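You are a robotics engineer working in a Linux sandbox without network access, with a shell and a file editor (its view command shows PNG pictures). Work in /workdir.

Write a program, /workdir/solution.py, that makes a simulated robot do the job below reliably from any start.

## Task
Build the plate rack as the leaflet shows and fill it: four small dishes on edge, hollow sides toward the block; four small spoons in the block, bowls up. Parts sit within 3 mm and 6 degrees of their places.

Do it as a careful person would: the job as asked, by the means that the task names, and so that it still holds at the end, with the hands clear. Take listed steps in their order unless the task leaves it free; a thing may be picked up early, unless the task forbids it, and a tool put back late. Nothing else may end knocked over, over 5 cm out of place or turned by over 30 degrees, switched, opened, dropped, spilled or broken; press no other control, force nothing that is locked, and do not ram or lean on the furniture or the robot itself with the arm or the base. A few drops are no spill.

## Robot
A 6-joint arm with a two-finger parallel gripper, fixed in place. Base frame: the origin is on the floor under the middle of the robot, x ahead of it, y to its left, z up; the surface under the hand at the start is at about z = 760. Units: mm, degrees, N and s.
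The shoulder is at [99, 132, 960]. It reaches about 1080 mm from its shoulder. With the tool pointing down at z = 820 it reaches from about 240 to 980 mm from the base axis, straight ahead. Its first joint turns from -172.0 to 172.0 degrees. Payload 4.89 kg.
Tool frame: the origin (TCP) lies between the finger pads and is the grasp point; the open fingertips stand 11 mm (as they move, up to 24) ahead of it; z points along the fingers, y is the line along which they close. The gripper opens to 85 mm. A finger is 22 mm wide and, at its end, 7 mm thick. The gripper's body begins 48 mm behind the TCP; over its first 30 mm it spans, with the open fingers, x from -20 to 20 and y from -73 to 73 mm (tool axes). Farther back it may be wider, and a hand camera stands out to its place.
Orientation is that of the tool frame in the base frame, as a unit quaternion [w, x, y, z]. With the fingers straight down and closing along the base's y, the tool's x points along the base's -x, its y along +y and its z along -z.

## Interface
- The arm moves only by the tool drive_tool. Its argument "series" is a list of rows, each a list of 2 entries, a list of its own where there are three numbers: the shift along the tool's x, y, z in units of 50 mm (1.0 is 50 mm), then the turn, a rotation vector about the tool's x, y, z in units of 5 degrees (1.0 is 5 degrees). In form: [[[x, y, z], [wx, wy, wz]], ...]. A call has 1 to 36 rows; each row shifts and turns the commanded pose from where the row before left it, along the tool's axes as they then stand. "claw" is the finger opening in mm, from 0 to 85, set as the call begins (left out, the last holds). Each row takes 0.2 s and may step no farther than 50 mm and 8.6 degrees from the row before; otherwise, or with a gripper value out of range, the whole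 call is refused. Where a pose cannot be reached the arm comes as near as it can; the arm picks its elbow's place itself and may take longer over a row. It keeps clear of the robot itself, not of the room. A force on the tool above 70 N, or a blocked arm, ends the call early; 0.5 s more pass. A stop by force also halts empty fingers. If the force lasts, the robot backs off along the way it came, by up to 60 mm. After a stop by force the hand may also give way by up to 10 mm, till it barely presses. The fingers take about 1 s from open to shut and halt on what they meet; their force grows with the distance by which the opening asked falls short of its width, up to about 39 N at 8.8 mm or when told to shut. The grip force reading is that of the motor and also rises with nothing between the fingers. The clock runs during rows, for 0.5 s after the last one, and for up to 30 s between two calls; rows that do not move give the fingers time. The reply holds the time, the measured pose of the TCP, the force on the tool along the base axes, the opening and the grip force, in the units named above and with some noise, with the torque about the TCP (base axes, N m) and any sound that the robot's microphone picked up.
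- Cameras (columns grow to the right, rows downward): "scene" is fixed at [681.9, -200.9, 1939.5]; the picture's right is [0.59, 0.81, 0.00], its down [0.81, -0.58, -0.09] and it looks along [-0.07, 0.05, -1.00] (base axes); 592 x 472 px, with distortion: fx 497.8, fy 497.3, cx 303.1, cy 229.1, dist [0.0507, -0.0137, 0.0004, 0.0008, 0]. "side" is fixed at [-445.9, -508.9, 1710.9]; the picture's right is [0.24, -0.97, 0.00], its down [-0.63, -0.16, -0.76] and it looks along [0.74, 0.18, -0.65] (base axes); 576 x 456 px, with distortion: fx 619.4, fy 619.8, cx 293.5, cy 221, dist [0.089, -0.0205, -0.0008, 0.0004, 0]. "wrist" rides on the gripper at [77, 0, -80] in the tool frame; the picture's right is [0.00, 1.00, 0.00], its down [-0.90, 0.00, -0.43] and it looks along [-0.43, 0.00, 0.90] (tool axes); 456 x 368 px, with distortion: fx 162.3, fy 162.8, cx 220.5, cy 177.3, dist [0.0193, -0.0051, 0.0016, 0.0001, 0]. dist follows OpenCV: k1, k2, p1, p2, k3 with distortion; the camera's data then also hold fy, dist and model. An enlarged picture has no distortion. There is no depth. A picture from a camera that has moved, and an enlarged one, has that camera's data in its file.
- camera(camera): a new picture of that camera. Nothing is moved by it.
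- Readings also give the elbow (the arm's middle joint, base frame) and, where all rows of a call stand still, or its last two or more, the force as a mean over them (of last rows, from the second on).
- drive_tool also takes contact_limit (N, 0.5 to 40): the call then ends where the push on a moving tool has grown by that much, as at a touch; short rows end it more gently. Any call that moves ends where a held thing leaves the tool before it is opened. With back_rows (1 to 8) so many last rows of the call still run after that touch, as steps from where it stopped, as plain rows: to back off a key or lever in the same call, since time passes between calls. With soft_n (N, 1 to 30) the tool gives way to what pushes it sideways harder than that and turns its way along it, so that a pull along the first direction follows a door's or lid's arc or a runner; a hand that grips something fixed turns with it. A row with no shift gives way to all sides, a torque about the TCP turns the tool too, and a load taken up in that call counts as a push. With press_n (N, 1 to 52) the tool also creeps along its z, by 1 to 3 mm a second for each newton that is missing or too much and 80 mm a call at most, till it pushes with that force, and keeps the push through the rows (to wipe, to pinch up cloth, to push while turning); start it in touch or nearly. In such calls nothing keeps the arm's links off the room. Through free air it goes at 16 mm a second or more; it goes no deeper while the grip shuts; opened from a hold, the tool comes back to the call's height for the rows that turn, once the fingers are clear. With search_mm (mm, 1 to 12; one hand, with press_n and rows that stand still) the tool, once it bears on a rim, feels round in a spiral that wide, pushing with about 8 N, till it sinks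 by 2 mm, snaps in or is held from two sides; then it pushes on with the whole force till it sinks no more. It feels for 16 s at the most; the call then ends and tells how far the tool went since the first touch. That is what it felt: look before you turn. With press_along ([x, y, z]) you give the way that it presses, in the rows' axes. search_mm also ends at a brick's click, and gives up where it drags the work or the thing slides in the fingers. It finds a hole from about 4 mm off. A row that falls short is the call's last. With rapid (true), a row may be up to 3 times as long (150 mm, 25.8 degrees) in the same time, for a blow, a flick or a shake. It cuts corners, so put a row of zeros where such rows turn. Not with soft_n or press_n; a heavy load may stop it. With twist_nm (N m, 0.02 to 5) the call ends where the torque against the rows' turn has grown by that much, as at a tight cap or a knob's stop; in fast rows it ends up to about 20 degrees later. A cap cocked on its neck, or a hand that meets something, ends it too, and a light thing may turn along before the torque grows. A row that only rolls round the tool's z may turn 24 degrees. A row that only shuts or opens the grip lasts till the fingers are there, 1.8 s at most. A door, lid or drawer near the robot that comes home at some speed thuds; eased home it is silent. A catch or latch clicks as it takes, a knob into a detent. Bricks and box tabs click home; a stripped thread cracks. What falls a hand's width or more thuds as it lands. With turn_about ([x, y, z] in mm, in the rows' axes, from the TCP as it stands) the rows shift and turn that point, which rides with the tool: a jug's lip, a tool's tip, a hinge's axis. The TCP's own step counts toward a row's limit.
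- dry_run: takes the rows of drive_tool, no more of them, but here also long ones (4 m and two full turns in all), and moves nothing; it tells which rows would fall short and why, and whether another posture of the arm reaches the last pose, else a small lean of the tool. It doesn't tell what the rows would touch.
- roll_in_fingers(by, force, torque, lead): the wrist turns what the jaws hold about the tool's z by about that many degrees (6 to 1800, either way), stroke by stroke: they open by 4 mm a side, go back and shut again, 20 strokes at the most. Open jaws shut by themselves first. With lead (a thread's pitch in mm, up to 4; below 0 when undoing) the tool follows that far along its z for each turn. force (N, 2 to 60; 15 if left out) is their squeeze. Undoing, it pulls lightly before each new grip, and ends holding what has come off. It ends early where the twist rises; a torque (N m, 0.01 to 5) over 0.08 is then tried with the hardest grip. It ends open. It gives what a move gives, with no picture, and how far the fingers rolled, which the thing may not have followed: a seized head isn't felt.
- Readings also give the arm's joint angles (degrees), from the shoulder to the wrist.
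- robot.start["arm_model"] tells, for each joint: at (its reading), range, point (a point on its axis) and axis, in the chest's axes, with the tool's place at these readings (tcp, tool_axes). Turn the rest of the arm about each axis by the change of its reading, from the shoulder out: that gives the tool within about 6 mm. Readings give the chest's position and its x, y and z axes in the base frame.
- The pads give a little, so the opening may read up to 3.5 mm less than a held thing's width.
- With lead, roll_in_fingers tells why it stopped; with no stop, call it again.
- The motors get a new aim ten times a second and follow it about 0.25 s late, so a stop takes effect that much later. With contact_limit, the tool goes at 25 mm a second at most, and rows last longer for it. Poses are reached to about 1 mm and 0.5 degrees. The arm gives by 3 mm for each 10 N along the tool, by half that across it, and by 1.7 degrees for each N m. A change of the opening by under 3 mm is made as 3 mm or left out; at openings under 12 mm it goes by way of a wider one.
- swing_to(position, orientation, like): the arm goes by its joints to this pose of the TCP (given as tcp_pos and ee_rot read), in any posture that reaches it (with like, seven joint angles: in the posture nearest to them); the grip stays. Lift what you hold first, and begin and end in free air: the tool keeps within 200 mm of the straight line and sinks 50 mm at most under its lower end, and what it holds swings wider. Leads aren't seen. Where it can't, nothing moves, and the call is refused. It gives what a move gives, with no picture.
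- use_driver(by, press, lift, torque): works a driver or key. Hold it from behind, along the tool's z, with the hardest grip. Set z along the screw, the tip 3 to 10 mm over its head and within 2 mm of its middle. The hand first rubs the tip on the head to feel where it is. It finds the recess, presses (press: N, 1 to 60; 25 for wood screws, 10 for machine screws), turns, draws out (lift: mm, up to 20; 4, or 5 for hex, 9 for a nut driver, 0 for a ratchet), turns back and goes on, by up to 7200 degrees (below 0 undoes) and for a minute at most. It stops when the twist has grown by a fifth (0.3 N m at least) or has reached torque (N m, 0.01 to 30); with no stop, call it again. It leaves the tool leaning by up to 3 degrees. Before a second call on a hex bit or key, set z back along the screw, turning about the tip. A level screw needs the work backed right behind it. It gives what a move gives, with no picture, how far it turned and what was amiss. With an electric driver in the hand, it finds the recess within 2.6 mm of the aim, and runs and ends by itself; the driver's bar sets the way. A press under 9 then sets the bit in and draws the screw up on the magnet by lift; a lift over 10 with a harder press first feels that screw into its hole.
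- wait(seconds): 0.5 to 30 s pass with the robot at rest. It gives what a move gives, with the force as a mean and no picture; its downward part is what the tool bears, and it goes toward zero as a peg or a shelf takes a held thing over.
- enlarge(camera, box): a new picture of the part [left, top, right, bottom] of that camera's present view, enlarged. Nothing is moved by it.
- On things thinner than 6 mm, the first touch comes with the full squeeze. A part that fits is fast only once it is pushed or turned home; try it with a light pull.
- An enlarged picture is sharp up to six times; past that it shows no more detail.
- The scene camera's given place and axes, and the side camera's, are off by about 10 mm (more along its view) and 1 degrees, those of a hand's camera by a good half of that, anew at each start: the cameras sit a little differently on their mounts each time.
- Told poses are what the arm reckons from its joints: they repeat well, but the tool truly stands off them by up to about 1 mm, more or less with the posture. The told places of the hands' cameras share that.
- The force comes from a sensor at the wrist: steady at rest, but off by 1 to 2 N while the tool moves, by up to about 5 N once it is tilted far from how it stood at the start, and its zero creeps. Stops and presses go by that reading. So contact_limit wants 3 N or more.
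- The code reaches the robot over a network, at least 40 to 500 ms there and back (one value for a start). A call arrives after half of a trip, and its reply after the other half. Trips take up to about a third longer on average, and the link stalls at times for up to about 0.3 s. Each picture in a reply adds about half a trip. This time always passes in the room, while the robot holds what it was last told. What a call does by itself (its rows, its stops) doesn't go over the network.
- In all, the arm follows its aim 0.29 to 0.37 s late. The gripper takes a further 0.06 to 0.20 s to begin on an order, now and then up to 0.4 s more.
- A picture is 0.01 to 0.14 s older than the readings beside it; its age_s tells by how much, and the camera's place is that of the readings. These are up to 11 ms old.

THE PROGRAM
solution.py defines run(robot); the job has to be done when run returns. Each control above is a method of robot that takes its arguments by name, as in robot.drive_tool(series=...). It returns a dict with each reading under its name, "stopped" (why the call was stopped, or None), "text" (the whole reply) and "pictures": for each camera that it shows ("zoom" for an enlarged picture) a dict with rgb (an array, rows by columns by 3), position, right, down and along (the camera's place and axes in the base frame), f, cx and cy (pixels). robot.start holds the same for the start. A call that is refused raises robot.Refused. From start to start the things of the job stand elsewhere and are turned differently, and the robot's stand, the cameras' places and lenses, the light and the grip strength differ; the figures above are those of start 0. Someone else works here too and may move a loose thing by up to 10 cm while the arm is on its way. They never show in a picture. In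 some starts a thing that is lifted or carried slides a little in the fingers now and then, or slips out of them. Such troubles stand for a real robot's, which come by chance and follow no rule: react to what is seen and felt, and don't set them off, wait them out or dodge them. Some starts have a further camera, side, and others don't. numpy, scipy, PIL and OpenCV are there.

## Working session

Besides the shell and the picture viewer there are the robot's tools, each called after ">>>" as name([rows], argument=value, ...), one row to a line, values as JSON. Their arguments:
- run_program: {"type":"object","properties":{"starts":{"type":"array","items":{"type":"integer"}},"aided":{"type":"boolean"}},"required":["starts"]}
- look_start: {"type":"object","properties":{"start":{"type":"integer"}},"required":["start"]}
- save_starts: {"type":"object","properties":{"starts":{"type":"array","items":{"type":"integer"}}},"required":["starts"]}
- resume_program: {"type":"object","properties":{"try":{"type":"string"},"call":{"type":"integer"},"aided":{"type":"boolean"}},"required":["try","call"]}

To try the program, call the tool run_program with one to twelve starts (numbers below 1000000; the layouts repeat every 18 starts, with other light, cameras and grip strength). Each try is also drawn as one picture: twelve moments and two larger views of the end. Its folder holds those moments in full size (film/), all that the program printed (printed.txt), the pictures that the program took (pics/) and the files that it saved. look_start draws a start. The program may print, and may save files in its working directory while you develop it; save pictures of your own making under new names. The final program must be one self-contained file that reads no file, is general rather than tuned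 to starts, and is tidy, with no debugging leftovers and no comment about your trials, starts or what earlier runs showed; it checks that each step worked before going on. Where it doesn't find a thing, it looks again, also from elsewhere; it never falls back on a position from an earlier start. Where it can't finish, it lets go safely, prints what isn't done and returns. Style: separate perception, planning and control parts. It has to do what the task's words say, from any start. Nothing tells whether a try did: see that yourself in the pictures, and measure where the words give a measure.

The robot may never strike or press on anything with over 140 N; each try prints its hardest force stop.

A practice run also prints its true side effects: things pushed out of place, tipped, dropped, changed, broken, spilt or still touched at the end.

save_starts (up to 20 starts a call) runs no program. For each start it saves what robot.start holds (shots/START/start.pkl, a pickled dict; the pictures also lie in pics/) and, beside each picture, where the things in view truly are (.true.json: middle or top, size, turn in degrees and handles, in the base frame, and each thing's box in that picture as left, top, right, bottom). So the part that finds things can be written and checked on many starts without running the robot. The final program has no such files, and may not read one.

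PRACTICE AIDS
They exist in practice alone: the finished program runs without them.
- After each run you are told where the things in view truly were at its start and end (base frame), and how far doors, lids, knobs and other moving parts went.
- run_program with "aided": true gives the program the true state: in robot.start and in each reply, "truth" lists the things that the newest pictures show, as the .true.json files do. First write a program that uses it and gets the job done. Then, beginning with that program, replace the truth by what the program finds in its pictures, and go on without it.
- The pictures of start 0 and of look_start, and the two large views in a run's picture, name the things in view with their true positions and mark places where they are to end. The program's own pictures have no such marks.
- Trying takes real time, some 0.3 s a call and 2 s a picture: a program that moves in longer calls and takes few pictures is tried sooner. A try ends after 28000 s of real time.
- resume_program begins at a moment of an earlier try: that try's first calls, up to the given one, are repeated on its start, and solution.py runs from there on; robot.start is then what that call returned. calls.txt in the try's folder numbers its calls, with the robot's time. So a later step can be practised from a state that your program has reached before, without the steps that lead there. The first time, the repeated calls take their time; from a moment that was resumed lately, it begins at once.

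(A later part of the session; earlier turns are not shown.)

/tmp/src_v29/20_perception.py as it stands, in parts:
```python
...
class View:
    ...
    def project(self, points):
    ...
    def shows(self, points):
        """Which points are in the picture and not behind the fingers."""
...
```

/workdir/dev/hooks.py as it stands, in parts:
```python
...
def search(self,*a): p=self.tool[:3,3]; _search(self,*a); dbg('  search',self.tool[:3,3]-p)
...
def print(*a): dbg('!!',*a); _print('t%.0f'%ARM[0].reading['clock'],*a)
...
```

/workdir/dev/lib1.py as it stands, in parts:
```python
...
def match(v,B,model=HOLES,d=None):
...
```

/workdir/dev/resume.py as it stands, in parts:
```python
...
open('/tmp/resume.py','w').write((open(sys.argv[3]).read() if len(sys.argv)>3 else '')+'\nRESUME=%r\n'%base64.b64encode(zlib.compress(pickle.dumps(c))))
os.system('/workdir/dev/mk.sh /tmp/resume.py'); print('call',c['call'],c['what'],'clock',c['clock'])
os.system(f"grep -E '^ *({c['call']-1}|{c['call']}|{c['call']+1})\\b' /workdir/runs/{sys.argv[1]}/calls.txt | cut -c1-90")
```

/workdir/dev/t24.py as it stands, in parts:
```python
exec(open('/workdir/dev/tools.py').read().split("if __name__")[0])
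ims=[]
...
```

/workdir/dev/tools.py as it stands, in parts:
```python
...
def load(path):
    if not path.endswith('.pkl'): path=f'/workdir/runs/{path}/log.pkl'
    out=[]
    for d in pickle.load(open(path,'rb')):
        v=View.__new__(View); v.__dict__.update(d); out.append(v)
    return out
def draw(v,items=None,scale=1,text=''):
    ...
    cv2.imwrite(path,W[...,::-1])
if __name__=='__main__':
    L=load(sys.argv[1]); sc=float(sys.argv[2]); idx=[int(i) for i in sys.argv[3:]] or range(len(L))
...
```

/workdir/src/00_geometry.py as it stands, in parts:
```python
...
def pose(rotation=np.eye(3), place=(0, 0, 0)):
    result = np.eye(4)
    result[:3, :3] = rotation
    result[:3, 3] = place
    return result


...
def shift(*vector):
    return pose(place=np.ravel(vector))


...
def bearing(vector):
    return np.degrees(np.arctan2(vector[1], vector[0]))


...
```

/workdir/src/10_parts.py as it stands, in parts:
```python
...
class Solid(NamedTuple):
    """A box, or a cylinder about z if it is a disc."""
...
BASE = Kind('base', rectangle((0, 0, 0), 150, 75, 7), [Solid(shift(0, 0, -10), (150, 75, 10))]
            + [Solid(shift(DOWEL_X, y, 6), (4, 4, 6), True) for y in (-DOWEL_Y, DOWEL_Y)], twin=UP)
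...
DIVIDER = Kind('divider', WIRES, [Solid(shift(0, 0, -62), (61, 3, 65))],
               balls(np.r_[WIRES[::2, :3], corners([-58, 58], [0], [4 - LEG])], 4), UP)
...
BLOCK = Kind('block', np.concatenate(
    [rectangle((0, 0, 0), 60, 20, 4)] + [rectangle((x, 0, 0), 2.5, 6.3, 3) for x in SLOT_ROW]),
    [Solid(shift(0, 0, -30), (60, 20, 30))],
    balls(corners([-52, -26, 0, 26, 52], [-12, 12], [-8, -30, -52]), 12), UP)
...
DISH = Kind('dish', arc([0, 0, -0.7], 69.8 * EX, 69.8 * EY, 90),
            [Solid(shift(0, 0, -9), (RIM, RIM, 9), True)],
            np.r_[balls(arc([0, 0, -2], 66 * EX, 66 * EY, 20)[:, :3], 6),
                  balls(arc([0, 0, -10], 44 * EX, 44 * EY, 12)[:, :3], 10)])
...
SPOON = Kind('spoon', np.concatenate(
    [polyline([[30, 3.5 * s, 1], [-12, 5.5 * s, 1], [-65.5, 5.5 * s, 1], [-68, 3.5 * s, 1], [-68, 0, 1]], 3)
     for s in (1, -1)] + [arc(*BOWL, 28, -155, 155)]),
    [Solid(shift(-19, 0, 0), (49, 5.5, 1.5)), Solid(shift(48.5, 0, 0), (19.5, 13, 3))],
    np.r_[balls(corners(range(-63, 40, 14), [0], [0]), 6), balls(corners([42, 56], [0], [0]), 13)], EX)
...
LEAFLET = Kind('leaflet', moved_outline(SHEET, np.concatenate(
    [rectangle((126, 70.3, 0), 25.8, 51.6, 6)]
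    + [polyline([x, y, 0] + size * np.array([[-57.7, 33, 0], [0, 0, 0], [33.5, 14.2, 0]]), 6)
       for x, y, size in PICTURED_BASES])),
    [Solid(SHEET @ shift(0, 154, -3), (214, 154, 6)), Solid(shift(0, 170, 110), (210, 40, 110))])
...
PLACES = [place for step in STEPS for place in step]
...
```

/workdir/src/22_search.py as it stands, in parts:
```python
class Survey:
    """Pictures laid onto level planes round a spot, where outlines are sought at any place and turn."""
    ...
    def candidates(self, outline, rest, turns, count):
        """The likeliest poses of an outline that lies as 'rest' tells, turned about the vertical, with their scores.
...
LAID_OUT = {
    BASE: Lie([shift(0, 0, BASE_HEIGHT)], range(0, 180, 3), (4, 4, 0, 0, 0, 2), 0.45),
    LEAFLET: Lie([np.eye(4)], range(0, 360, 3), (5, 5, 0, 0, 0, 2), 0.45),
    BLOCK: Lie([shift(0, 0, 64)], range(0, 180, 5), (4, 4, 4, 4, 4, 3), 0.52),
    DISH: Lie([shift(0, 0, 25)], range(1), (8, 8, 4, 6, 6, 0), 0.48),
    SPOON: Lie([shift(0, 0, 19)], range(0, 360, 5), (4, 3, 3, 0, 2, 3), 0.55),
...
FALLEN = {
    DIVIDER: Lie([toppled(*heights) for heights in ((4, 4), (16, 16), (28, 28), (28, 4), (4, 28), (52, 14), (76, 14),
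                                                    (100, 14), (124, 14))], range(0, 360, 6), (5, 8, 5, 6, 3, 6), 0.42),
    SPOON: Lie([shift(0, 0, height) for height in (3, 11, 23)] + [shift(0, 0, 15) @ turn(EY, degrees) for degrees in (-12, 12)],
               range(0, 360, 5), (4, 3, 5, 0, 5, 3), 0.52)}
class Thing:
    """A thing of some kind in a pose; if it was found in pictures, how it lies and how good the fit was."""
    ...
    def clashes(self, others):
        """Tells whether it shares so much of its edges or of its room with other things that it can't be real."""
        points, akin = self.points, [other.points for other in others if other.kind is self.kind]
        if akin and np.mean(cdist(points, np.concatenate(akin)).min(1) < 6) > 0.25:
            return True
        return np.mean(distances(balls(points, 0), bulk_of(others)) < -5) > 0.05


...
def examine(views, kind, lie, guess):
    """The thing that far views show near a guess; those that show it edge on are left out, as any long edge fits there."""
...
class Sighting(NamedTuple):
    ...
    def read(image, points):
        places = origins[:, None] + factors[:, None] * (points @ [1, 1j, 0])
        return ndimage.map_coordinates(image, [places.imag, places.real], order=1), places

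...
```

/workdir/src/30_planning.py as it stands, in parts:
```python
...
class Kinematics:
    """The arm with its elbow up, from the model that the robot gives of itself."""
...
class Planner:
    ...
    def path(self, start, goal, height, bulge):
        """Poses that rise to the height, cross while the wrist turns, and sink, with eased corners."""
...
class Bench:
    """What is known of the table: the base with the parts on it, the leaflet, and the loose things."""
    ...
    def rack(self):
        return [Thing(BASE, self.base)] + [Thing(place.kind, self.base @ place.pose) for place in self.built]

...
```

```bash
cd /workdir; for r in runs/02[6-9]_* runs/030_*; do echo "$r $(grep -c '!! Dish' $r/debug.txt) : $(grep -h -A6 -E '== (take|pick) dish' $r/debug.txt | grep -E '^t[0-9]+ grip' | awk '{print $3"/"$NF}' | tr -d '\n' | cut -c1-0)$(grep -h -A7 -E '== take dish|fit confirm dish' $r/debug.txt | grep -E '^t[0-9]+ grip (7.5|0) ' | sed -E 's/.*grip ([0-9.]+) .* w ([0-9.]+).*/\1:\2/' | tr '\n' ' ')"; done 2>/dev/null | cut -c1-220
```

```text
runs/026_start0 8 : 0:9.2 
runs/026_start1 0 : 0:10.0 0:9.2 0:9.2 0:9.2 
runs/026_start12 0 : 0:9.9 0:9.5 0:9.9 0:9.5 
runs/026_start2  : 
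runs/026_start4  : 
runs/026_start9 0 : 0:9.9 0:9.6 0:10.4 0:9.3 
runs/027_start18 0 : 0:10.4 0:10.1 0:11.5 0:10.1 
runs/027_start20 0 : 
runs/027_start22 3 : 0:3.1 0:3.9 0:0.0 0:3.1 0:4.3 0:9.0 
runs/027_start27 0 : 
runs/028_start18 0 : 
runs/028_start22 0 : 
runs/029_start19 0 : 
runs/029_start21 0 : 
runs/029_start23  : 
runs/029_start24 0 : 
runs/030_start25 2 : 7.5:9.8 0:6.6 7.5:9.8 0:6.6 7.5:9.8 0:6.2 7.5:10.5 0:5.9 7.5:11.3 0:7.4 
runs/030_start26 4 : 7.5:9.6 0:6.8 7.5:10.8 0:7.2 7.5:9.6 0:6.0 7.5:10.8 0:7.2 7.5:10.3 0:7.2 
runs/030_start28 5 : 7.5:10.0 0:6.8 7.5:10.0 0:6.8 7.5:9.6 0:6.8 7.5:9.6 0:6.4 7.5:8.8 0:0.0 7.5:8.0 0:0.0 
runs/030_start29 11 : 7.5:10.5 7.5:10.5 7.5:11.1 7.5:9.9 7.5:11.1 0:7.2 7.5:10.8 7.5:11.1 0:7.2 7.5:10.8 7.5:11.1 7.5:11.1 7.5:10.8 
runs/030_start30 0 : 
runs/030_start31 7 : 7.5:9.6 0:6.4 7.5:9.6 0:6.4 7.5:9.6 0:6.4 7.5:9.6 0:6.4 
runs/030_start32 16 : 
runs/030_start33 10 : 7.5:9.6 0:6.5 7.5:9.6 0:6.8 7.5:9.6 0:6.5 7.5:8.4 0:5.6 7.5:9.6 0:6.5 7.5:9.6 0:6.5 7.5:6.8 0:4.3 7.5:9.6 0:6.5 
```

```bash
cd /workdir; for r in runs/02[6-9]_* runs/030_*; do grep -H -B3 -E "stop .*the held thing" $r/debug.txt 2>/dev/null | grep -E "stop .*the held thing" | grep -v "contact_limit': 12} .* w 7\." | sed -E 's/runs.//; s/.debug.txt//; s/F \[[^]]*\]//; s/stopped in//; s/the held thing.*//' ; done | cut -c1-150; grep -h "== take" runs/02[7-9]_*/debug.txt runs/030_*/debug.txt | awk '{print $4}' | sort | uniq -c
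```

```text
027_start20:t462   stop {} [ 324.2 -453.  1049.6]  w 0.0  row 8: 
027_start22:t651   stop {'claw': 0} [917.9  96.1 797.6]  w 0.0  row 1: 
027_start22:t755   stop {} [916.4  67.1 927.4]  w 0.0  row 6: 
027_start27:t241   stop {} [ 698.7 -291.3 1041.9]  w 0.0  row 9: 
028_start22:t217   stop {} [796.8 -15.3 805.6]  w 0.0  row 8: 
029_start21:t656   stop {'claw': 0} [ 527.7 -284.   810.1]  w 0.0  row 1: 
029_start21:t1002   stop {} [ 571.6 -208.4  930.5]  w 0.0  row 23: 
029_start24:t696   stop {} [ 556.3 -182.3  952.9]  w 0.0  row 25: 
029_start24:t852   stop {'contact_limit': 4} [ 607.9 -171.2  927.7]  w 0.0  row 24: 
029_start24:t1011   stop {'contact_limit': 12} [ 714.8 -111.7  828.5]  w 0.0  row 5: 
029_start24:t1462   stop {} [ 337.3 -441.2  955.3]  w 0.0  row 6: 
030_start29:t787   stop {'contact_limit': 12} [769.6  69.3 821.2]  w 6.9  row 6: 
030_start29:t1414   stop {'contact_limit': 12} [915.7 -67.9 820. ]  w 8.1  row 6: 
030_start29:t1713   stop {'contact_limit': 12} [868.  185.6 820.8]  w 8.1  row 6: 
030_start29:t1864   stop {'contact_limit': 12} [851.3 186.1 821.6]  w 8.4  row 6: 
030_start29:t2162   stop {'contact_limit': 12} [802.9 147.4 819.2]  w 8.4  row 6: 
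030_start31:t942   stop {} [ 910.3  166.2 1026.4]  w 0.0  row 8: 
030_start33:t300   stop {} [ 489.3 -426.8  955.1]  w 0.0  row 5: 
030_start33:t1350   stop {} [ 705.9 -117.1 1066.9]  w 0.0  row 23: 
030_start33:t1996   stop {} [ 805.5  -40.5 1032.4]  w 0.3  row 31: 
030_start33:t2616   stop {} [ 660.3 -230.5 1129.3]  w 0.0  row 6: 
030_start33:t3595   stop {} [ 505.4 -406.4  863.7]  w 18.9  row 1: 
      6 block
     39 dish
     71 divider
     30 spoon
```

View /workdir/runs/030_start33/film.png

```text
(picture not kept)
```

```bash
cd /workdir; awk '/^t2[4-9][0-9] |^t[34][0-9][0-9] |^t51[0-3] /' runs/030_start32/debug.txt | cut -c1-175; echo; awk '/^t10[5-9][0-9] |^t11[01][0-9] /' runs/030_start31/debug.txt | cut -c1-175 | head -32
```

```text
t241   load [38] q0.55 [0.15 0.28 0.46] [ 0.24 -1.03  0.02]
t241 == deliver divider w 5.7 
t247   fit fit_rack 192 [39] q0.66 n186 [-0.04  0.45  0.  ] [ 0.    0.   -0.04]
t247   load [40] q0.62 [-7.44  2.1   0.76] [11.44  1.15 -0.14]
t254   creep True [-0.06  0.83  0.88] F [0.2, -0.8, -1.4]
t263   creep False [ 0.14 -0.07 13.78] F [-0.1, -1.6, 0.0]
t281   search [-2.8  0.2 -7.9]
t281   fit load_stays 77 [41] q0.40 n34 [-0.98  0.29  0.06] [-1.2   0.72 -0.66]
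t281 == release divider w 5.7 
t284 grip 14 [ 635.1 -193.9  902.6] F [-0.22, -1.37, -0.36] w 14.0  
t286   fit fit_rack 176 [42] q0.57 n168 [-5.21  2.45  0.  ] [0.   0.   0.13]
t310   review divider [43, 44] xx--- 0.54 0.08 0.07 0.11 0.09
t310 !! Divider: one is not in its place.
t310 == recover divider w 14.0 #2
t314 grip 24 [630.3 -18.3 943. ] F [0.85, -4.36, -2.34] w 23.9  
t342   fit fit_rack 192 [48] q0.55 n192 [0.28 0.48 0.  ] [ 0.    0.   -0.02]
t342   fit fit_rack 192 [49] q0.57 n192 [-0.1  -0.08  0.  ] [ 0.    0.   -0.04]
t370   review divider [50, 51] x---- 0.54 0.09 0.07 0.11 0.09
t425   stock 15s blo 0.66(332,-321,827) div 0.48(335,-511,893) dis 0.60(716,-35,785) dis 0.57(1017,23,776) div 0.44(356,-483,894) spo 0.64(238,-542,778) dis 0.57(842,-144,781)
t425 == pick divider w 85.3 #3
t451   fit inspect divider [66, 67] q0.63 n158 [-0.79  3.04  1.04] [-2.86 -0.53  5.02] [ 578. -239.  796.] tilt 89
t451   fit inspect divider [66, 67] q0.54 n150 [ 0.18  0.68 -1.14] [-2.72  0.69 -5.17] [ 638. -188.  795.] tilt 91
t458 == take divider w 16.1  merit 2 direct z [ 0.   -0.91 -0.42] at [0. 8. 4.]
t458   fit confirm divider [68] q0.38 n60 [-0.05 -0.72  1.84] [ 0.09 -0.06  0.36]
t470   creep True [-1.26 -0.94  4.53] F [-0.6, 0.4, 1.2]
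t472 grip 0 [ 574.4 -241.9  808. ] F [-0.73, 0.36, 0.96] w 6.0  
t481   load [69] q0.52 [-0.58 -0.27  1.26] [-10.25   0.39  -0.03]
t481 == deliver divider w 6.0 
t481 no route deliver [ 639.75 -205.23  930.28] -10 -28
t481 !! Divider: no way was found to carry it.
t481 == recover divider w 6.0 #4
t510   fit fit_rack 192 [73] q0.53 n192 [-0.02  0.41  0.  ] [ 0.    0.   -0.07]
t510   fit fit_rack 192 [74] q0.59 n192 [-0.17 -0.13  0.  ] [ 0.    0.   -0.11]
t510 == deliver divider w 6.0 
t510 no route deliver [ 639.27 -204.72  930.28] 63 -26
t510 !! Divider: no way was found to carry it.
t510 !! SKIP a divider could not be set in
t513 no route give_back [ 574.4 -241.9  858. ] 74 -5
t513 !! While clearing up: no way was found to put it back.
t513 == deliver divider w 6.0 
t513 no route deliver [ 639.27 -204.72  930.28] 74 -26
t513 !! Divider: no way was found to carry it.
t513 == recover divider w 6.0 #5

t1056   creep True [-0.16  0.33 -0.3 ] F [0.7, 0.6, -0.1]
t1058 grip 7.5 [910.5 106.9 804.5] F [-0.28, 0.58, 3.62] w 9.6  
t1067 grip 0 [910.4 106.9 828.3] F [0.18, 1.22, 0.08] w 6.4  
t1069   load [154] q0.67 [ 0.02 -0.03  0.45] [0.29 0.51 0.55]
t1069 == deliver dish w 1.9 
t1077 !! DROP made at [ 872.   66. 1070.]
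t1077 !! Dish: the arm was stopped: the held thing left the tool (made).
t1077 !! SKIP a dish could not be set in
t1079 == deliver dish w 0.0 
t1085   fit fit_rack 256 [155] q0.75 n256 [-0.1  -0.22  0.  ] [ 0.    0.   -0.05]
t1085   load [156] q0.70 [ 3.1  -1.86 -0.14] [ 0.03 -0.23 53.31]
t1103   creep False [-9.68  6.01 -2.72] F [1.1, 1.3, -0.4]
t1103 !! Dish: it met something on its way in.
t1103 == recover dish w 0.0 #12
t1107 grip 10 [ 705.3 -204.6 1052.1] F [1.08, 1.26, -0.32] w 9.9  
t1107 no route overlook [ 698.    -85.68 1182.56] -inf 85
t1107 no route overlook [ 615.61  -75.22 1199.38] -inf 87
t1107 no route overlook [ 528.97  -64.22 1216.05] -inf 90
t1107 no route overlook [ 438.78  -52.76 1231.12] -inf 95
t1107 no route overlook [ 656.25 -252.76 1182.56] -inf 85
t1107 no route overlook [ 578.87 -222.59 1199.38] -inf 87
t1107 no route overlook [ 497.5  -190.86 1216.05] -inf 90
t1107 no route overlook [ 412.8  -157.83 1231.12] -inf 95
t1107 no route overlook [ 575.13 -404.69 1182.56] -inf 85
t1107 no route overlook [ 507.41 -356.61 1199.38] -inf 87
t1107 no route overlook [ 436.19 -306.05 1216.05] -inf 90
t1107 no route overlook [ 362.06 -253.43 1231.12] -inf 96
t1107 !! Dish: the base was not found again.
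t1107 == recover dish w 9.9 #13
```

```bash
cd /workdir; grep -h "fit load_stays" runs/030_*/debug.txt runs/029_*/debug.txt | awk '{print $4,$6,$7}' | sort | awk '{printf "%s:%s:%s ", $1,$2,$3}' | sed 's/:q/:/g' | fold -w 200; python3 dev/tools.py 030_start32 1.0 38 40 41 42 43 44 66 69
```

```text
128:0.78:n59 128:0.80:n58 128:0.82:n58 128:0.83:n59 128:0.84:n59 128:0.86:n58 30:0.69:n30 30:0.71:n30 30:0.73:n30 30:0.73:n30 30:0.74:n30 30:0.75:n30 30:0.75:n30 30:0.76:n30 30:0.78:n30 30:0.79:n30 30
:0.80:n30 30:0.81:n30 30:0.81:n30 30:0.82:n30 30:0.83:n30 75:0.09:n58 75:0.11:n44 75:0.11:n47 75:0.48:n48 75:0.49:n38 75:0.50:n38 75:0.51:n39 75:0.51:n40 75:0.52:n40 75:0.52:n46 75:0.53:n39 75:0.53:n3
9 75:0.53:n39 75:0.54:n41 75:0.54:n47 75:0.54:n49 75:0.55:n40 75:0.56:n39 75:0.56:n39 75:0.56:n39 75:0.56:n40 75:0.56:n40 75:0.56:n40 75:0.57:n39 75:0.57:n40 75:0.57:n41 75:0.57:n42 75:0.58:n42 75:0.5
9:n40 75:0.59:n40 75:0.59:n40 75:0.59:n42 75:0.60:n39 75:0.60:n40 75:0.60:n40 75:0.61:n30 75:0.61:n40 75:0.62:n40 75:0.64:n40 75:0.65:n30 75:0.65:n39 75:0.65:n40 75:0.67:n39 75:0.76:n30 76:0.50:n41 76
:0.57:n40 76:0.63:n41 77:0.16:n35 77:0.40:n34 77:0.53:n43 
```

View /workdir/pics/a.png

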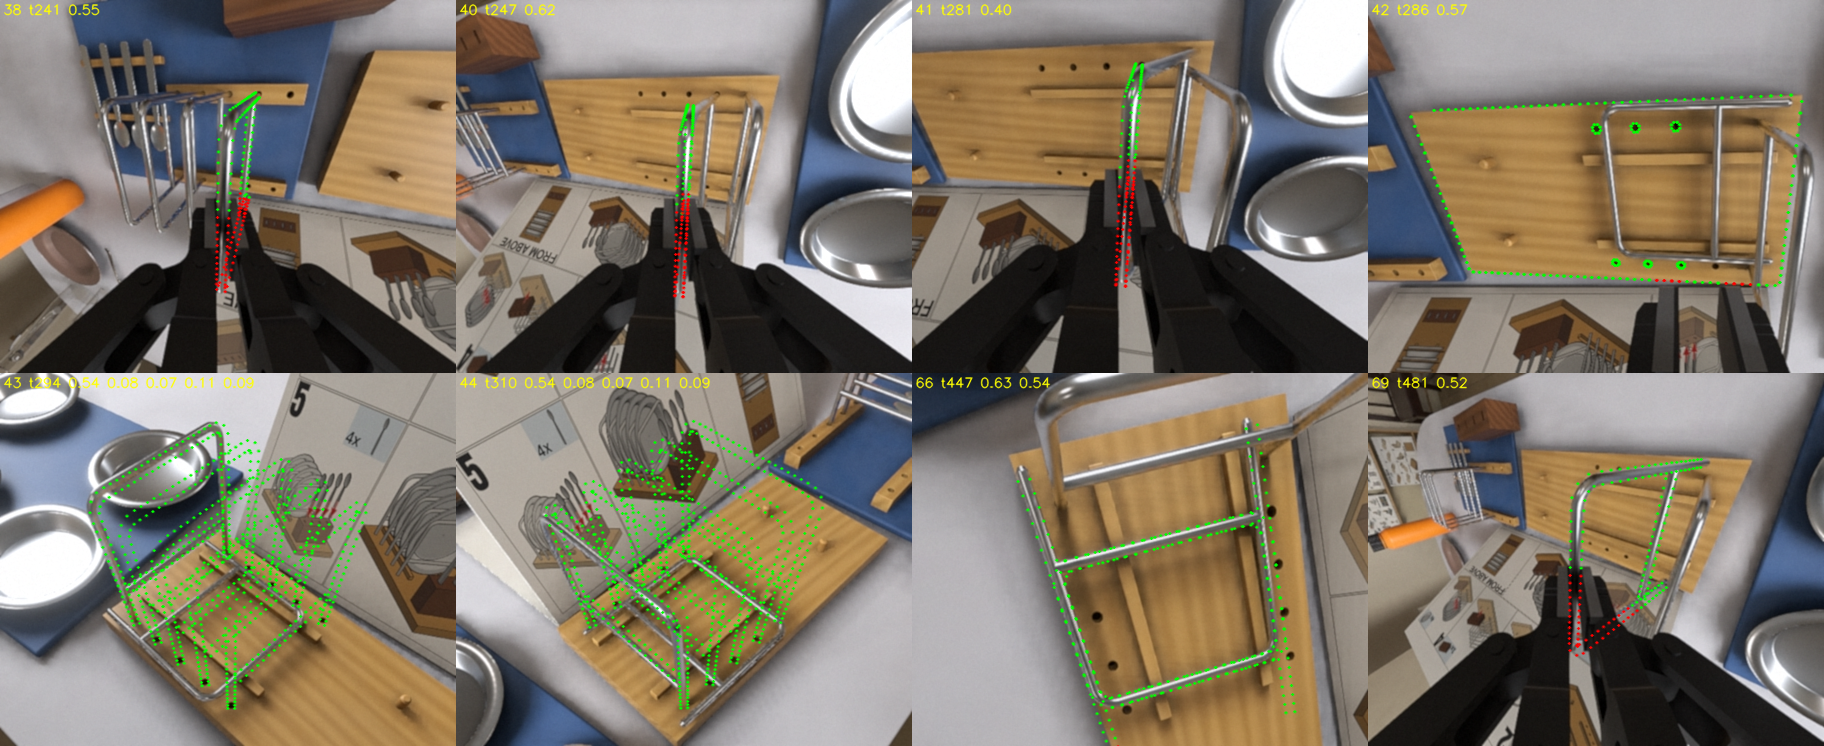

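```bash
cd /workdir; cat > dev/t32.py <<'E'
import re,glob,numpy as np
for f in sorted(glob.glob('/workdir/runs/02[6-9]_*/debug.txt')+glob.glob('/workdir/runs/03*/debug.txt')):
    kind=None;n=0
    for l in open(f):
        m=re.search(r'== (take|pick) (\w+)',l)
        if m: kind=m[2]; n=0; how=l.strip()[-60:]
        m=re.search(r'load \[(\d+)\] q([\d.]+) \[(.*?)\] \[(.*?)\]',l)
        if m:
            n+=1; a=np.array(m[3].split(),float); b=np.array(m[4].split(),float)
            if (np.abs(a).max()>2.5 or np.abs(b).max()>3.5) and float(m[2])>0.3: print(f.split('/')[3],kind,'look',n,m[1],m[2],a,b)
E
python3 dev/t32.py | grep -v "029_start2[14]" | head -60
```

```text
027_start22 dish look 1 82 0.60 [ 0.    0.   -0.19] [ -0.25  -0.26 -10.98]
027_start22 dish look 5 92 0.35 [ 0.    0.   -0.06] [-0.12 -0.16 18.15]
028_start18 None look 1 27 0.61 [-3.42  0.    0.16] [0.19 0.22 0.38]
028_start18 None look 3 35 0.72 [-2.11 -0.    0.11] [-0.08  0.02  3.75]
028_start18 None look 6 47 0.86 [-2.64 -0.    0.14] [0.02 0.14 2.76]
028_start22 None look 3 49 0.54 [-4.94  0.    0.29] [0.25 0.27 0.43]
028_start22 None look 4 53 0.71 [-3.66  0.    0.25] [0.11 0.23 3.14]
028_start22 None look 6 61 0.55 [-3.97  0.    0.22] [0.11 0.14 0.66]
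029_start19 divider look 1 74 0.56 [ 0.54  0.12 -0.69] [-9.43 -0.11  0.01]
030_start26 dish look 1 138 0.70 [-0.33 -0.79  0.35] [-0.36  0.39 11.95]
030_start28 dish look 1 179 0.79 [ 3.59 -2.76 -0.06] [-3.000e-02 -1.300e-01  5.515e+01]
030_start29 dish look 2 186 0.41 [-0.35  1.14  0.07] [  0.06   0.08 -12.09]
030_start31 dish look 2 156 0.70 [ 3.1  -1.86 -0.14] [ 3.000e-02 -2.300e-01  5.331e+01]
030_start32 divider look 2 40 0.62 [-7.44  2.1   0.76] [11.44  1.15 -0.14]
030_start32 divider look 1 69 0.52 [-0.58 -0.27  1.26] [-10.25   0.39  -0.03]
030_start33 divider look 1 110 0.65 [-0.05  2.14  0.18] [10.87  0.26  0.09]
030_start33 divider look 2 202 0.79 [0.4  0.04 0.45] [15.41  0.11  0.02]
030_start33 dish look 1 227 0.45 [ 0.47  0.64 -0.22] [ -0.4   -0.28 -10.65]
030_start33 dish look 3 334 0.45 [-0.6  -2.63  0.05] [2.000e-02 6.000e-02 3.915e+01]
030_start33 dish look 3 416 0.62 [ 0.53  0.55 -0.23] [ -0.64  -0.5  -13.22]
030_start33 spoon look 2 485 0.46 [-5.04 -0.58 -0.09] [ 0.24 23.9   1.12]
```

```bash
cd /workdir; python3 - <<'E'
import re
def show(run,a,b,skip=('fit_rack','review','grip','creep True')):
    print('---',run)
    for l in open(f'/workdir/runs/{run}/debug.txt'):
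        m=re.match(r't(\d+) ',l)
        if m and a<=int(m[1])<=b and not any(s in l for s in skip): print(l.rstrip()[:230])
show('030_start25',1420,1700); show('030_start25',1839,2000); show('030_start25',2203,2420)
E
```

```text
--- 030_start25
t1420 !! DROP made at [ 300. -492.  936.]
t1420 !! Spoon: the arm was stopped: the held thing left the tool (made).
t1420 == recover spoon w 0.0 #14
t1522   stock 8s spo 0.79(260,-520,778) spo 0.77(238,-543,778) spo 0.76(215,-566,778) spo* 0.58(305,-498,776)
t1522 == pick spoon w 85.0 #15
t1541   fit inspect spoon [188, 189] q0.31 n192 [  4.74  -3.28 -11.44] [ 0.   -2.34  1.29] [ 306. -504.  765.] tilt 1
t1541 !! Spoon: one is not where it was seen.
t1541 == recover spoon w 19.5 #16
t1642   stock 7s spo 0.79(260,-520,778) spo 0.78(238,-543,777) spo 0.75(215,-566,778) spo* 0.58(305,-498,775)
t1674   stock 10s spo 0.79(260,-520,778) spo 0.77(238,-544,777) spo 0.76(215,-566,777) spo* 0.54(305,-498,775)
--- 030_start25
t1839 !! DROP made at [ 237. -543.  870.]
t1839 !! Spoon: the arm was stopped: the held thing left the tool (made).
t1839 == recover spoon w 0.0 #19
t1941   stock 9s spo 0.74(216,-566,777) spo* 0.77(234,-539,778) spo* 0.60(306,-498,777)
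t1974   stock 11s spo* 0.74(234,-539,778) spo 0.75(215,-566,777) spo* 0.55(305,-498,776)
--- 030_start25
t2203 == pick spoon w 19.5 #22
t2215   fit inspect spoon [291, 292] q0.34 n192 [  3.99  -2.97 -11.26] [-0.   -3.35  1.27] [ 306. -503.  765.] tilt 1
t2215 !! Spoon: one is not where it was seen.
t2215 == recover spoon w 19.5 #23
t2317   stock 7s spo* 0.60(305,-498,776)
t2349   stock 12s spo* 0.54(305,-498,775)
t2386   stock 14s spo* 0.54(305,-498,775)
t2386 == pick spoon w 84.6 #24
t2413   fit inspect spoon [328, 329] q0.33 n192 [  4.45  -3.04 -10.87] [ 0.   -2.41  0.98] [ 306. -503.  765.] tilt 1
t2413 !! Spoon: one is not where it was seen.
t2413 == recover spoon w 19.9 #25
```

```bash
cd /workdir; python3 dev/tools.py 030_start25 1.0 188 189 && cp pics/a.png pics/b.png; python3 - <<'E'
import re
def show(run,a,b,skip=('fit_rack','review','creep True')):
    print('---',run)
    for l in open(f'/workdir/runs/{run}/debug.txt'):
        m=re.match(r't(\d+) ',l)
        if m and a<=int(m[1])<=b and not any(s in l for s in skip): print(l.rstrip()[:200])
show('030_start26',2055,2210);show('030_start26',1870,1975); show('030_start28',930,1010)
E
```

```text
--- 030_start26
t2055 == pick spoon w 19.6 #23
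t2055 !! Spoon: none can be taken.
t2055 == recover spoon w 19.6 #24
t2059 grip 29.6 [550.3 -38.1 948.8] F [1.72, 0.17, -0.83] w 29.5
t2167   stock 9s spo* 0.58(296,-443,761) spo* 0.54(246,-394,770)
t2167 == pick spoon w 85.2 #25
t2188   fit inspect spoon [319, 320] q0.41 n192 [-0.77 -1.58  3.01] [ 0.   -0.72  0.66] [ 297. -445.  764.] tilt 11
t2196 == take spoon w 19.9  merit 23 direct z [-0.77  0.   -0.64] at [-0.  0. 17.]
t2196   fit confirm spoon [321] q0.60 n64 [-0.24 -0.1  -0.38] [-0.01 -0.05  0.03]
t2206   creep False [ 7.01  7.55 13.22] F [1.0, 1.5, 0.1]
t2206 !! Spoon: the fingers met something beside it.
t2206 == recover spoon w 19.9 #26
t2209 grip 29.9 [ 301.2 -440.2  793.6] F [1.11, 1.93, -0.13] w 30.0
--- 030_start26
t1880   stock 8s spo 0.79(250,-459,779)
t1912   stock 11s spo 0.79(250,-459,779)
t1947   stock 13s spo 0.79(250,-459,779)
t1947 == pick spoon w 85.2 #22
t1974   fit inspect spoon [289, 290] q0.91 n192 [ 0.47 -1.03  0.66] [ 0.    0.25 -0.16] [ 250. -461.  780.] tilt 0
--- 030_start28
t976   stock 2s spo 0.82(213,-499,778) spo 0.81(168,-544,778) spo 0.81(190,-521,778) dis 0.72(924,-36,784) spo 0.79(145,-567,778) dis 0.69(652,-130,777)
t976 == pick dish w 85.2 #12
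t985   fit inspect dish [151, 152] q0.67 n180 [-0.18 -0.38  0.98] [ 1.   -0.56 -0.  ] [ 653. -130.  779.] tilt 8
t993 == take dish w 16.0  merit 9 direct z [ 0.68 -0.3  -0.67] at [-70.  31.  11.]
t993   fit confirm dish [153] q0.54 n75 [-0.74  0.47 -1.56] [0.21 0.1  0.  ]
t1001 grip 7.5 [583.9 -97.7 788.8] F [1.08, 1.22, 3.93] w 8.8
t1005 grip 0 [583.4 -97.1 813.2] F [0.22, 0.71, 0.98] w 0.0
t1007 !! Dish: it is not in the fingers as it should be.
t1007 == recover dish w 0.0 #13
t1010 grip 10 [583.2 -97.  903.3] F [0.45, 0.89, 0.97] w 10.0
```

View /workdir/pics/b.png

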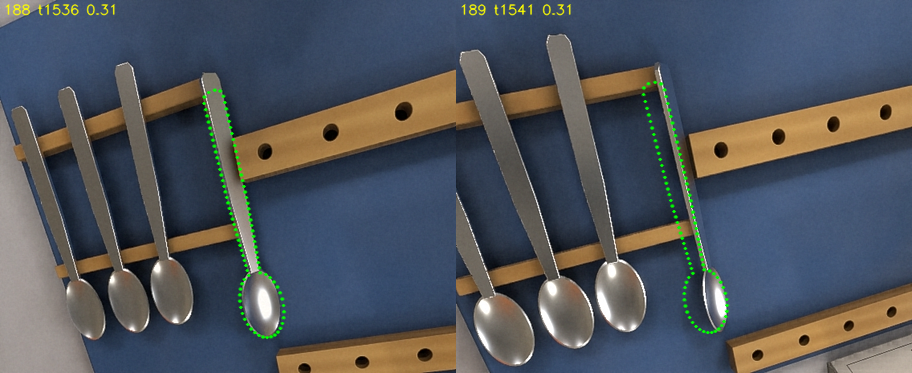

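```bash
cd /workdir; cat > dev/t33.py <<'E'
import sys; sys.path.insert(0,'/workdir/dev')
from tools import *
run=sys.argv[1]; P=np.array(eval(sys.argv[2]),float); a,b=map(int,sys.argv[3:5]); half=int(sys.argv[5]) if len(sys.argv)>5 else 110
L=load(run); ims=[]
for v in L[a:b]:
    if v.shows(P[None])[0]:
        c=v.project(P[None])[0]; d=np.linalg.norm(v.eye[:3,3]-P); s=half/d*v.focal[0]
        M=np.array([[150/s,0,150-c[0]*150/s],[0,150/s,150-c[1]*150/s]]); im=cv2.warpAffine(v.rgb,M,(300,300),flags=cv2.INTER_CUBIC)
        cv2.putText(im,'%d %s %.1fmm/px'%(v.index,v.caller,d/v.focal[0]),(3,14),0,.45,(255,255,0),1,cv2.LINE_AA); ims.append(im)
show(ims[:12],cols=6)
E
python3 dev/t33.py 030_start26 458,-207,783 303 320
```

```text
(no output)
```

View /workdir/pics/a.png

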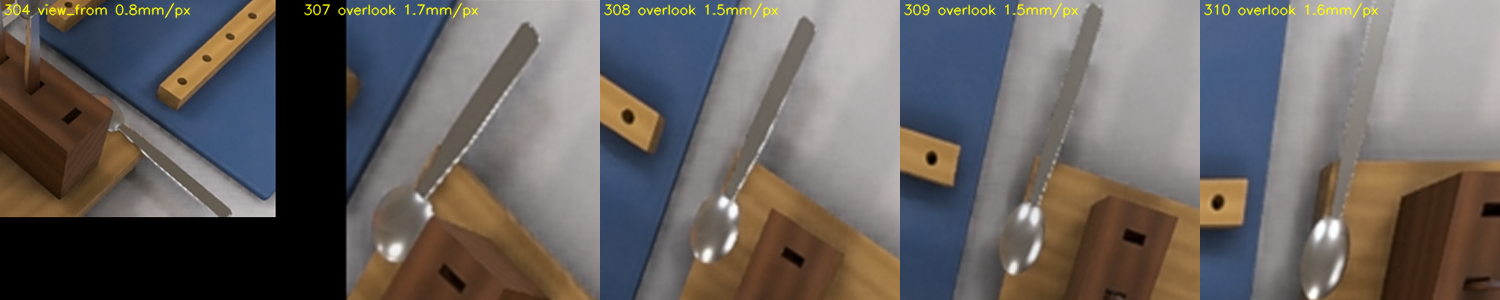

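```bash
cd /workdir; cat >> dev/tools.py <<'E'
KINDS={k.name:k for k in (BASE,LEAFLET,DIVIDER,BLOCK,DISH,SPOON)}
def unpack(x): k=KINDS[x[0]]; return Thing(k,x[1],None if x[2] is None else (LAID_OUT if x[2] else FALLEN)[k],x[3])
def state(run,n):
    c=pickle.load(open(f'/workdir/runs/{run}/checkpoints.pkl','rb'))[n]; e=Bench()
    e.table,e.base,e.leaflet,e.row,e.failed_grasps=c['table'],c['base'],c['leaflet'],c['row'],c['failed']
    e.built=[PLACES[i] for i in c['built']]; e.loose=[unpack(x) for x in c['loose']]; e.phantoms=[unpack(x) for x in c['phantoms']]; e.vacated=[unpack(x) for x in c['vacated']]
    k=Kinematics.__new__(Kinematics); k.__dict__.update(c['kin']); k.stand=[Solid(*s) for s in k.stand]
    return e,k,c
E
python3 - <<'E'
s=open('/workdir/dev/tools.py').read()
i=s.index("if __name__"); j=s.index("KINDS={")
open('/workdir/dev/tools.py','w').write(s[:i]+s[j:]+s[i:j])
E
cat > dev/t34.py <<'E'
import sys; sys.path.insert(0,'/workdir/dev')
from tools import *
L=load('030_start26'); e,k,c=state('030_start26',24)
views=[v for v in L[305:319] if v.caller=='overlook']; print([v.index for v in views])
S=Survey(views,e.base[:3,3],720); lie=FALLEN[SPOON]
g=[(s,p,i) for i,rest in enumerate(lie.poses) for s,p in S.candidates(SPOON.outline,shift(0,0,e.table)@rest,lie.turns,10)]
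for s,p,i in sorted(g,key=lambda x:-x[0])[:30]:
    t=examine(views,SPOON,lie,p); print('%.2f'%s,i,p[:3,3].round(),'%4.0f'%bearing(p[:3,0]),'-> %.2f'%t.quality,t.pose[:3,3].round(),t.pose[2,0].round(2),t.clashes(e.rack()))
E
python3 dev/t34.py
```

```text
[305, 306, 307, 308, 309, 310, 311, 312, 313, 314, 315, 316, 317, 318]
0.77 3 [ 377. -333.  775.] -140 -> 0.09 [ 377. -339.  773.] 0.19 False
0.77 2 [ 377. -335.  783.] -140 -> 0.03 [ 375. -341.  773.] 0.1 False
0.77 0 [ 247. -390.  763.]   45 -> 0.55 [ 246. -393.  765.] 0.11 False
0.77 1 [ 377. -333.  771.] -140 -> 0.06 [ 375. -341.  770.] 0.08 False
0.76 1 [ 250. -390.  771.]   45 -> 0.54 [ 246. -395.  771.] 0.02 False
0.76 4 [ 250. -393.  775.] -135 -> 0.49 [ 246. -394.  768.] -0.14 False
0.75 0 [ 375. -335.  763.] -140 -> 0.00 [ 374. -342.  768.] 0.05 False
0.74 3 [ 250. -390.  775.]   45 -> 0.30 [ 253. -390.  777.] 0.18 False
0.73 3 [ 302. -440.  775.]   40 -> 0.53 [ 297. -443.  764.] 0.19 False
0.73 2 [ 395. -318.  783.] -140 -> 0.01 [ 394. -322.  774.] 0.11 False
0.73 0 [ 300. -443.  763.]   45 -> 0.58 [ 296. -443.  761.] 0.17 False
0.73 4 [ 295. -443.  775.] -140 -> 0.44 [ 296. -444.  768.] -0.14 False
0.73 1 [ 300. -443.  771.]   45 -> 0.53 [ 296. -445.  770.] 0.04 False
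0.73 2 [ 252. -393.  783.]   45 -> 0.53 [ 247. -396.  777.] -0.06 False
0.72 3 [ 442. -400.  775.] -130 -> 0.06 [ 440. -398.  769.] 0.14 False
0.72 3 [ 397. -313.  775.] -140 -> 0.01 [ 395. -322.  773.] 0.17 False
0.72 1 [ 395. -315.  771.] -140 -> 0.01 [ 394. -322.  772.] 0.09 False
0.72 2 [ 480. -395.  783.]   55 -> 0.18 [ 482. -398.  778.] 0.09 False
0.72 2 [ 447. -395.  783.] -130 -> 0.41 [ 449. -402.  772.] 0.13 False
0.72 1 [ 442. -400.  771.] -130 -> 0.42 [ 449. -402.  769.] 0.15 False
0.72 2 [ 465. -413.  783.]   55 -> 0.05 [ 469. -412.  776.] 0.1 False
0.71 4 [ 470. -408.  775.]   55 -> 0.07 [ 471. -411.  774.] -0.01 False
0.71 1 [ 482. -395.  771.]   55 -> 0.18 [ 484. -398.  774.] 0.13 False
0.71 0 [ 445. -400.  763.] -130 -> 0.24 [ 450. -403.  762.] 0.01 False
0.71 0 [ 482. -398.  763.]   55 -> 0.02 [ 480. -403.  762.] 0.23 False
0.71 4 [ 375. -335.  775.] -140 -> 0.03 [ 373. -342.  770.] -0.01 False
0.70 3 [ 465. -378.  775.]   40 -> 0.26 [ 472. -378.  772.] 0.24 False
0.70 2 [ 305. -438.  783.]   45 -> 0.20 [ 303. -438.  777.] 0.06 False
0.70 0 [ 410. -310.  763.]   40 -> 0.35 [ 410. -306.  766.] -0.04 False
0.70 3 [ 482. -395.  775.]   55 -> 0.13 [ 484. -399.  767.] 0.34 False
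```

```bash
cd /workdir; cat > dev/cases.py <<'E'
"""drop cases of runs: (run, checkpoint, kind, where the hand was, first sweep's views, new views)"""
import sys,re; sys.path.insert(0,'/workdir/dev')
from tools import *
def cases(run):
    lines=open(f'/workdir/runs/{run}/debug.txt').read().split('\n'); out=[]; at=None
    for i,l in enumerate(lines):
        m=re.search(r'(DROP made at|stop .*?) \[([-\d. ]+)\](.*held thing left|$)',l)
        if m and 'DROP' in l or m and 'held thing' in l: at=np.array(m[2].split(),float)
        if 'not in its place' in l and 'Divider' in l: at=np.zeros(3)
        m=re.match(r't(\d+) == recover (\w+) w \S+ #(\d+)',l)
        if m and at is not None:
            ends=[int(re.match(r't(\d+)',x)[1]) for x in lines[i:] if ' stock ' in x]
            if ends: out.append((run,int(m[3]),m[2],at,int(m[1]),ends[0]))
            at=None
        if '== pick' in l: at=None
    first=[int(re.match(r't(\d+)',x)[1]) for x in lines if ' stock ' in x]
    return out,(first[0] if first else 0)
if __name__=='__main__':
    for run in sys.argv[1:]:
        for c in cases(run)[0]: print(c)
E
python3 dev/cases.py $(ls runs | grep -E "^(027|029|030)_")
```

```text
('029_start19', 1, 'divider', array([ 407., -370.,  949.]), 155, 217)
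('029_start19', 3, 'divider', array([ 556., -218.,  972.]), 273, 337)
('029_start19', 5, 'divider', array([ 622., -100.,  945.]), 398, 467)
('029_start21', 2, 'divider', array([ 482., -299.,  957.]), 196, 255)
('029_start21', 4, 'divider', array([ 511., -248.,  860.]), 313, 376)
('029_start21', 10, 'divider', array([ 527.7, -284. ,  810.1]), 659, 722)
('029_start21', 16, 'divider', array([ 571.6, -208.4,  930.5]), 1002, 1062)Traceback (most recent call last):
  File "/workdir/dev/cases.py", line 20, in <module>
    for c in cases(run)[0]: print(c)
             ~~~~~^^^^^
  File "/workdir/dev/cases.py", line 5, in cases
    lines=open(f'/workdir/runs/{run}/debug.txt').read().split('\n'); out=[]; at=None
          ~~~~^^^^^^^^^^^^^^^^^^^^^^^^^^^^^^^^^^
FileNotFoundError: [Errno 2] No such file or directory: '/workdir/runs/029_start23/debug.txt'
```

```bash
cd /workdir; python3 - <<'E'
import sys; sys.path.insert(0,'/workdir/dev')
from tools import *
L=load('030_start33'); ims=[draw(L[i],[],0.9,'%d t%.0f'%(i,L[i].clock)) for i in (232,233,234,255,256,335,336,423)]
show(ims,cols=4)
E
```

```text
(no output)
```

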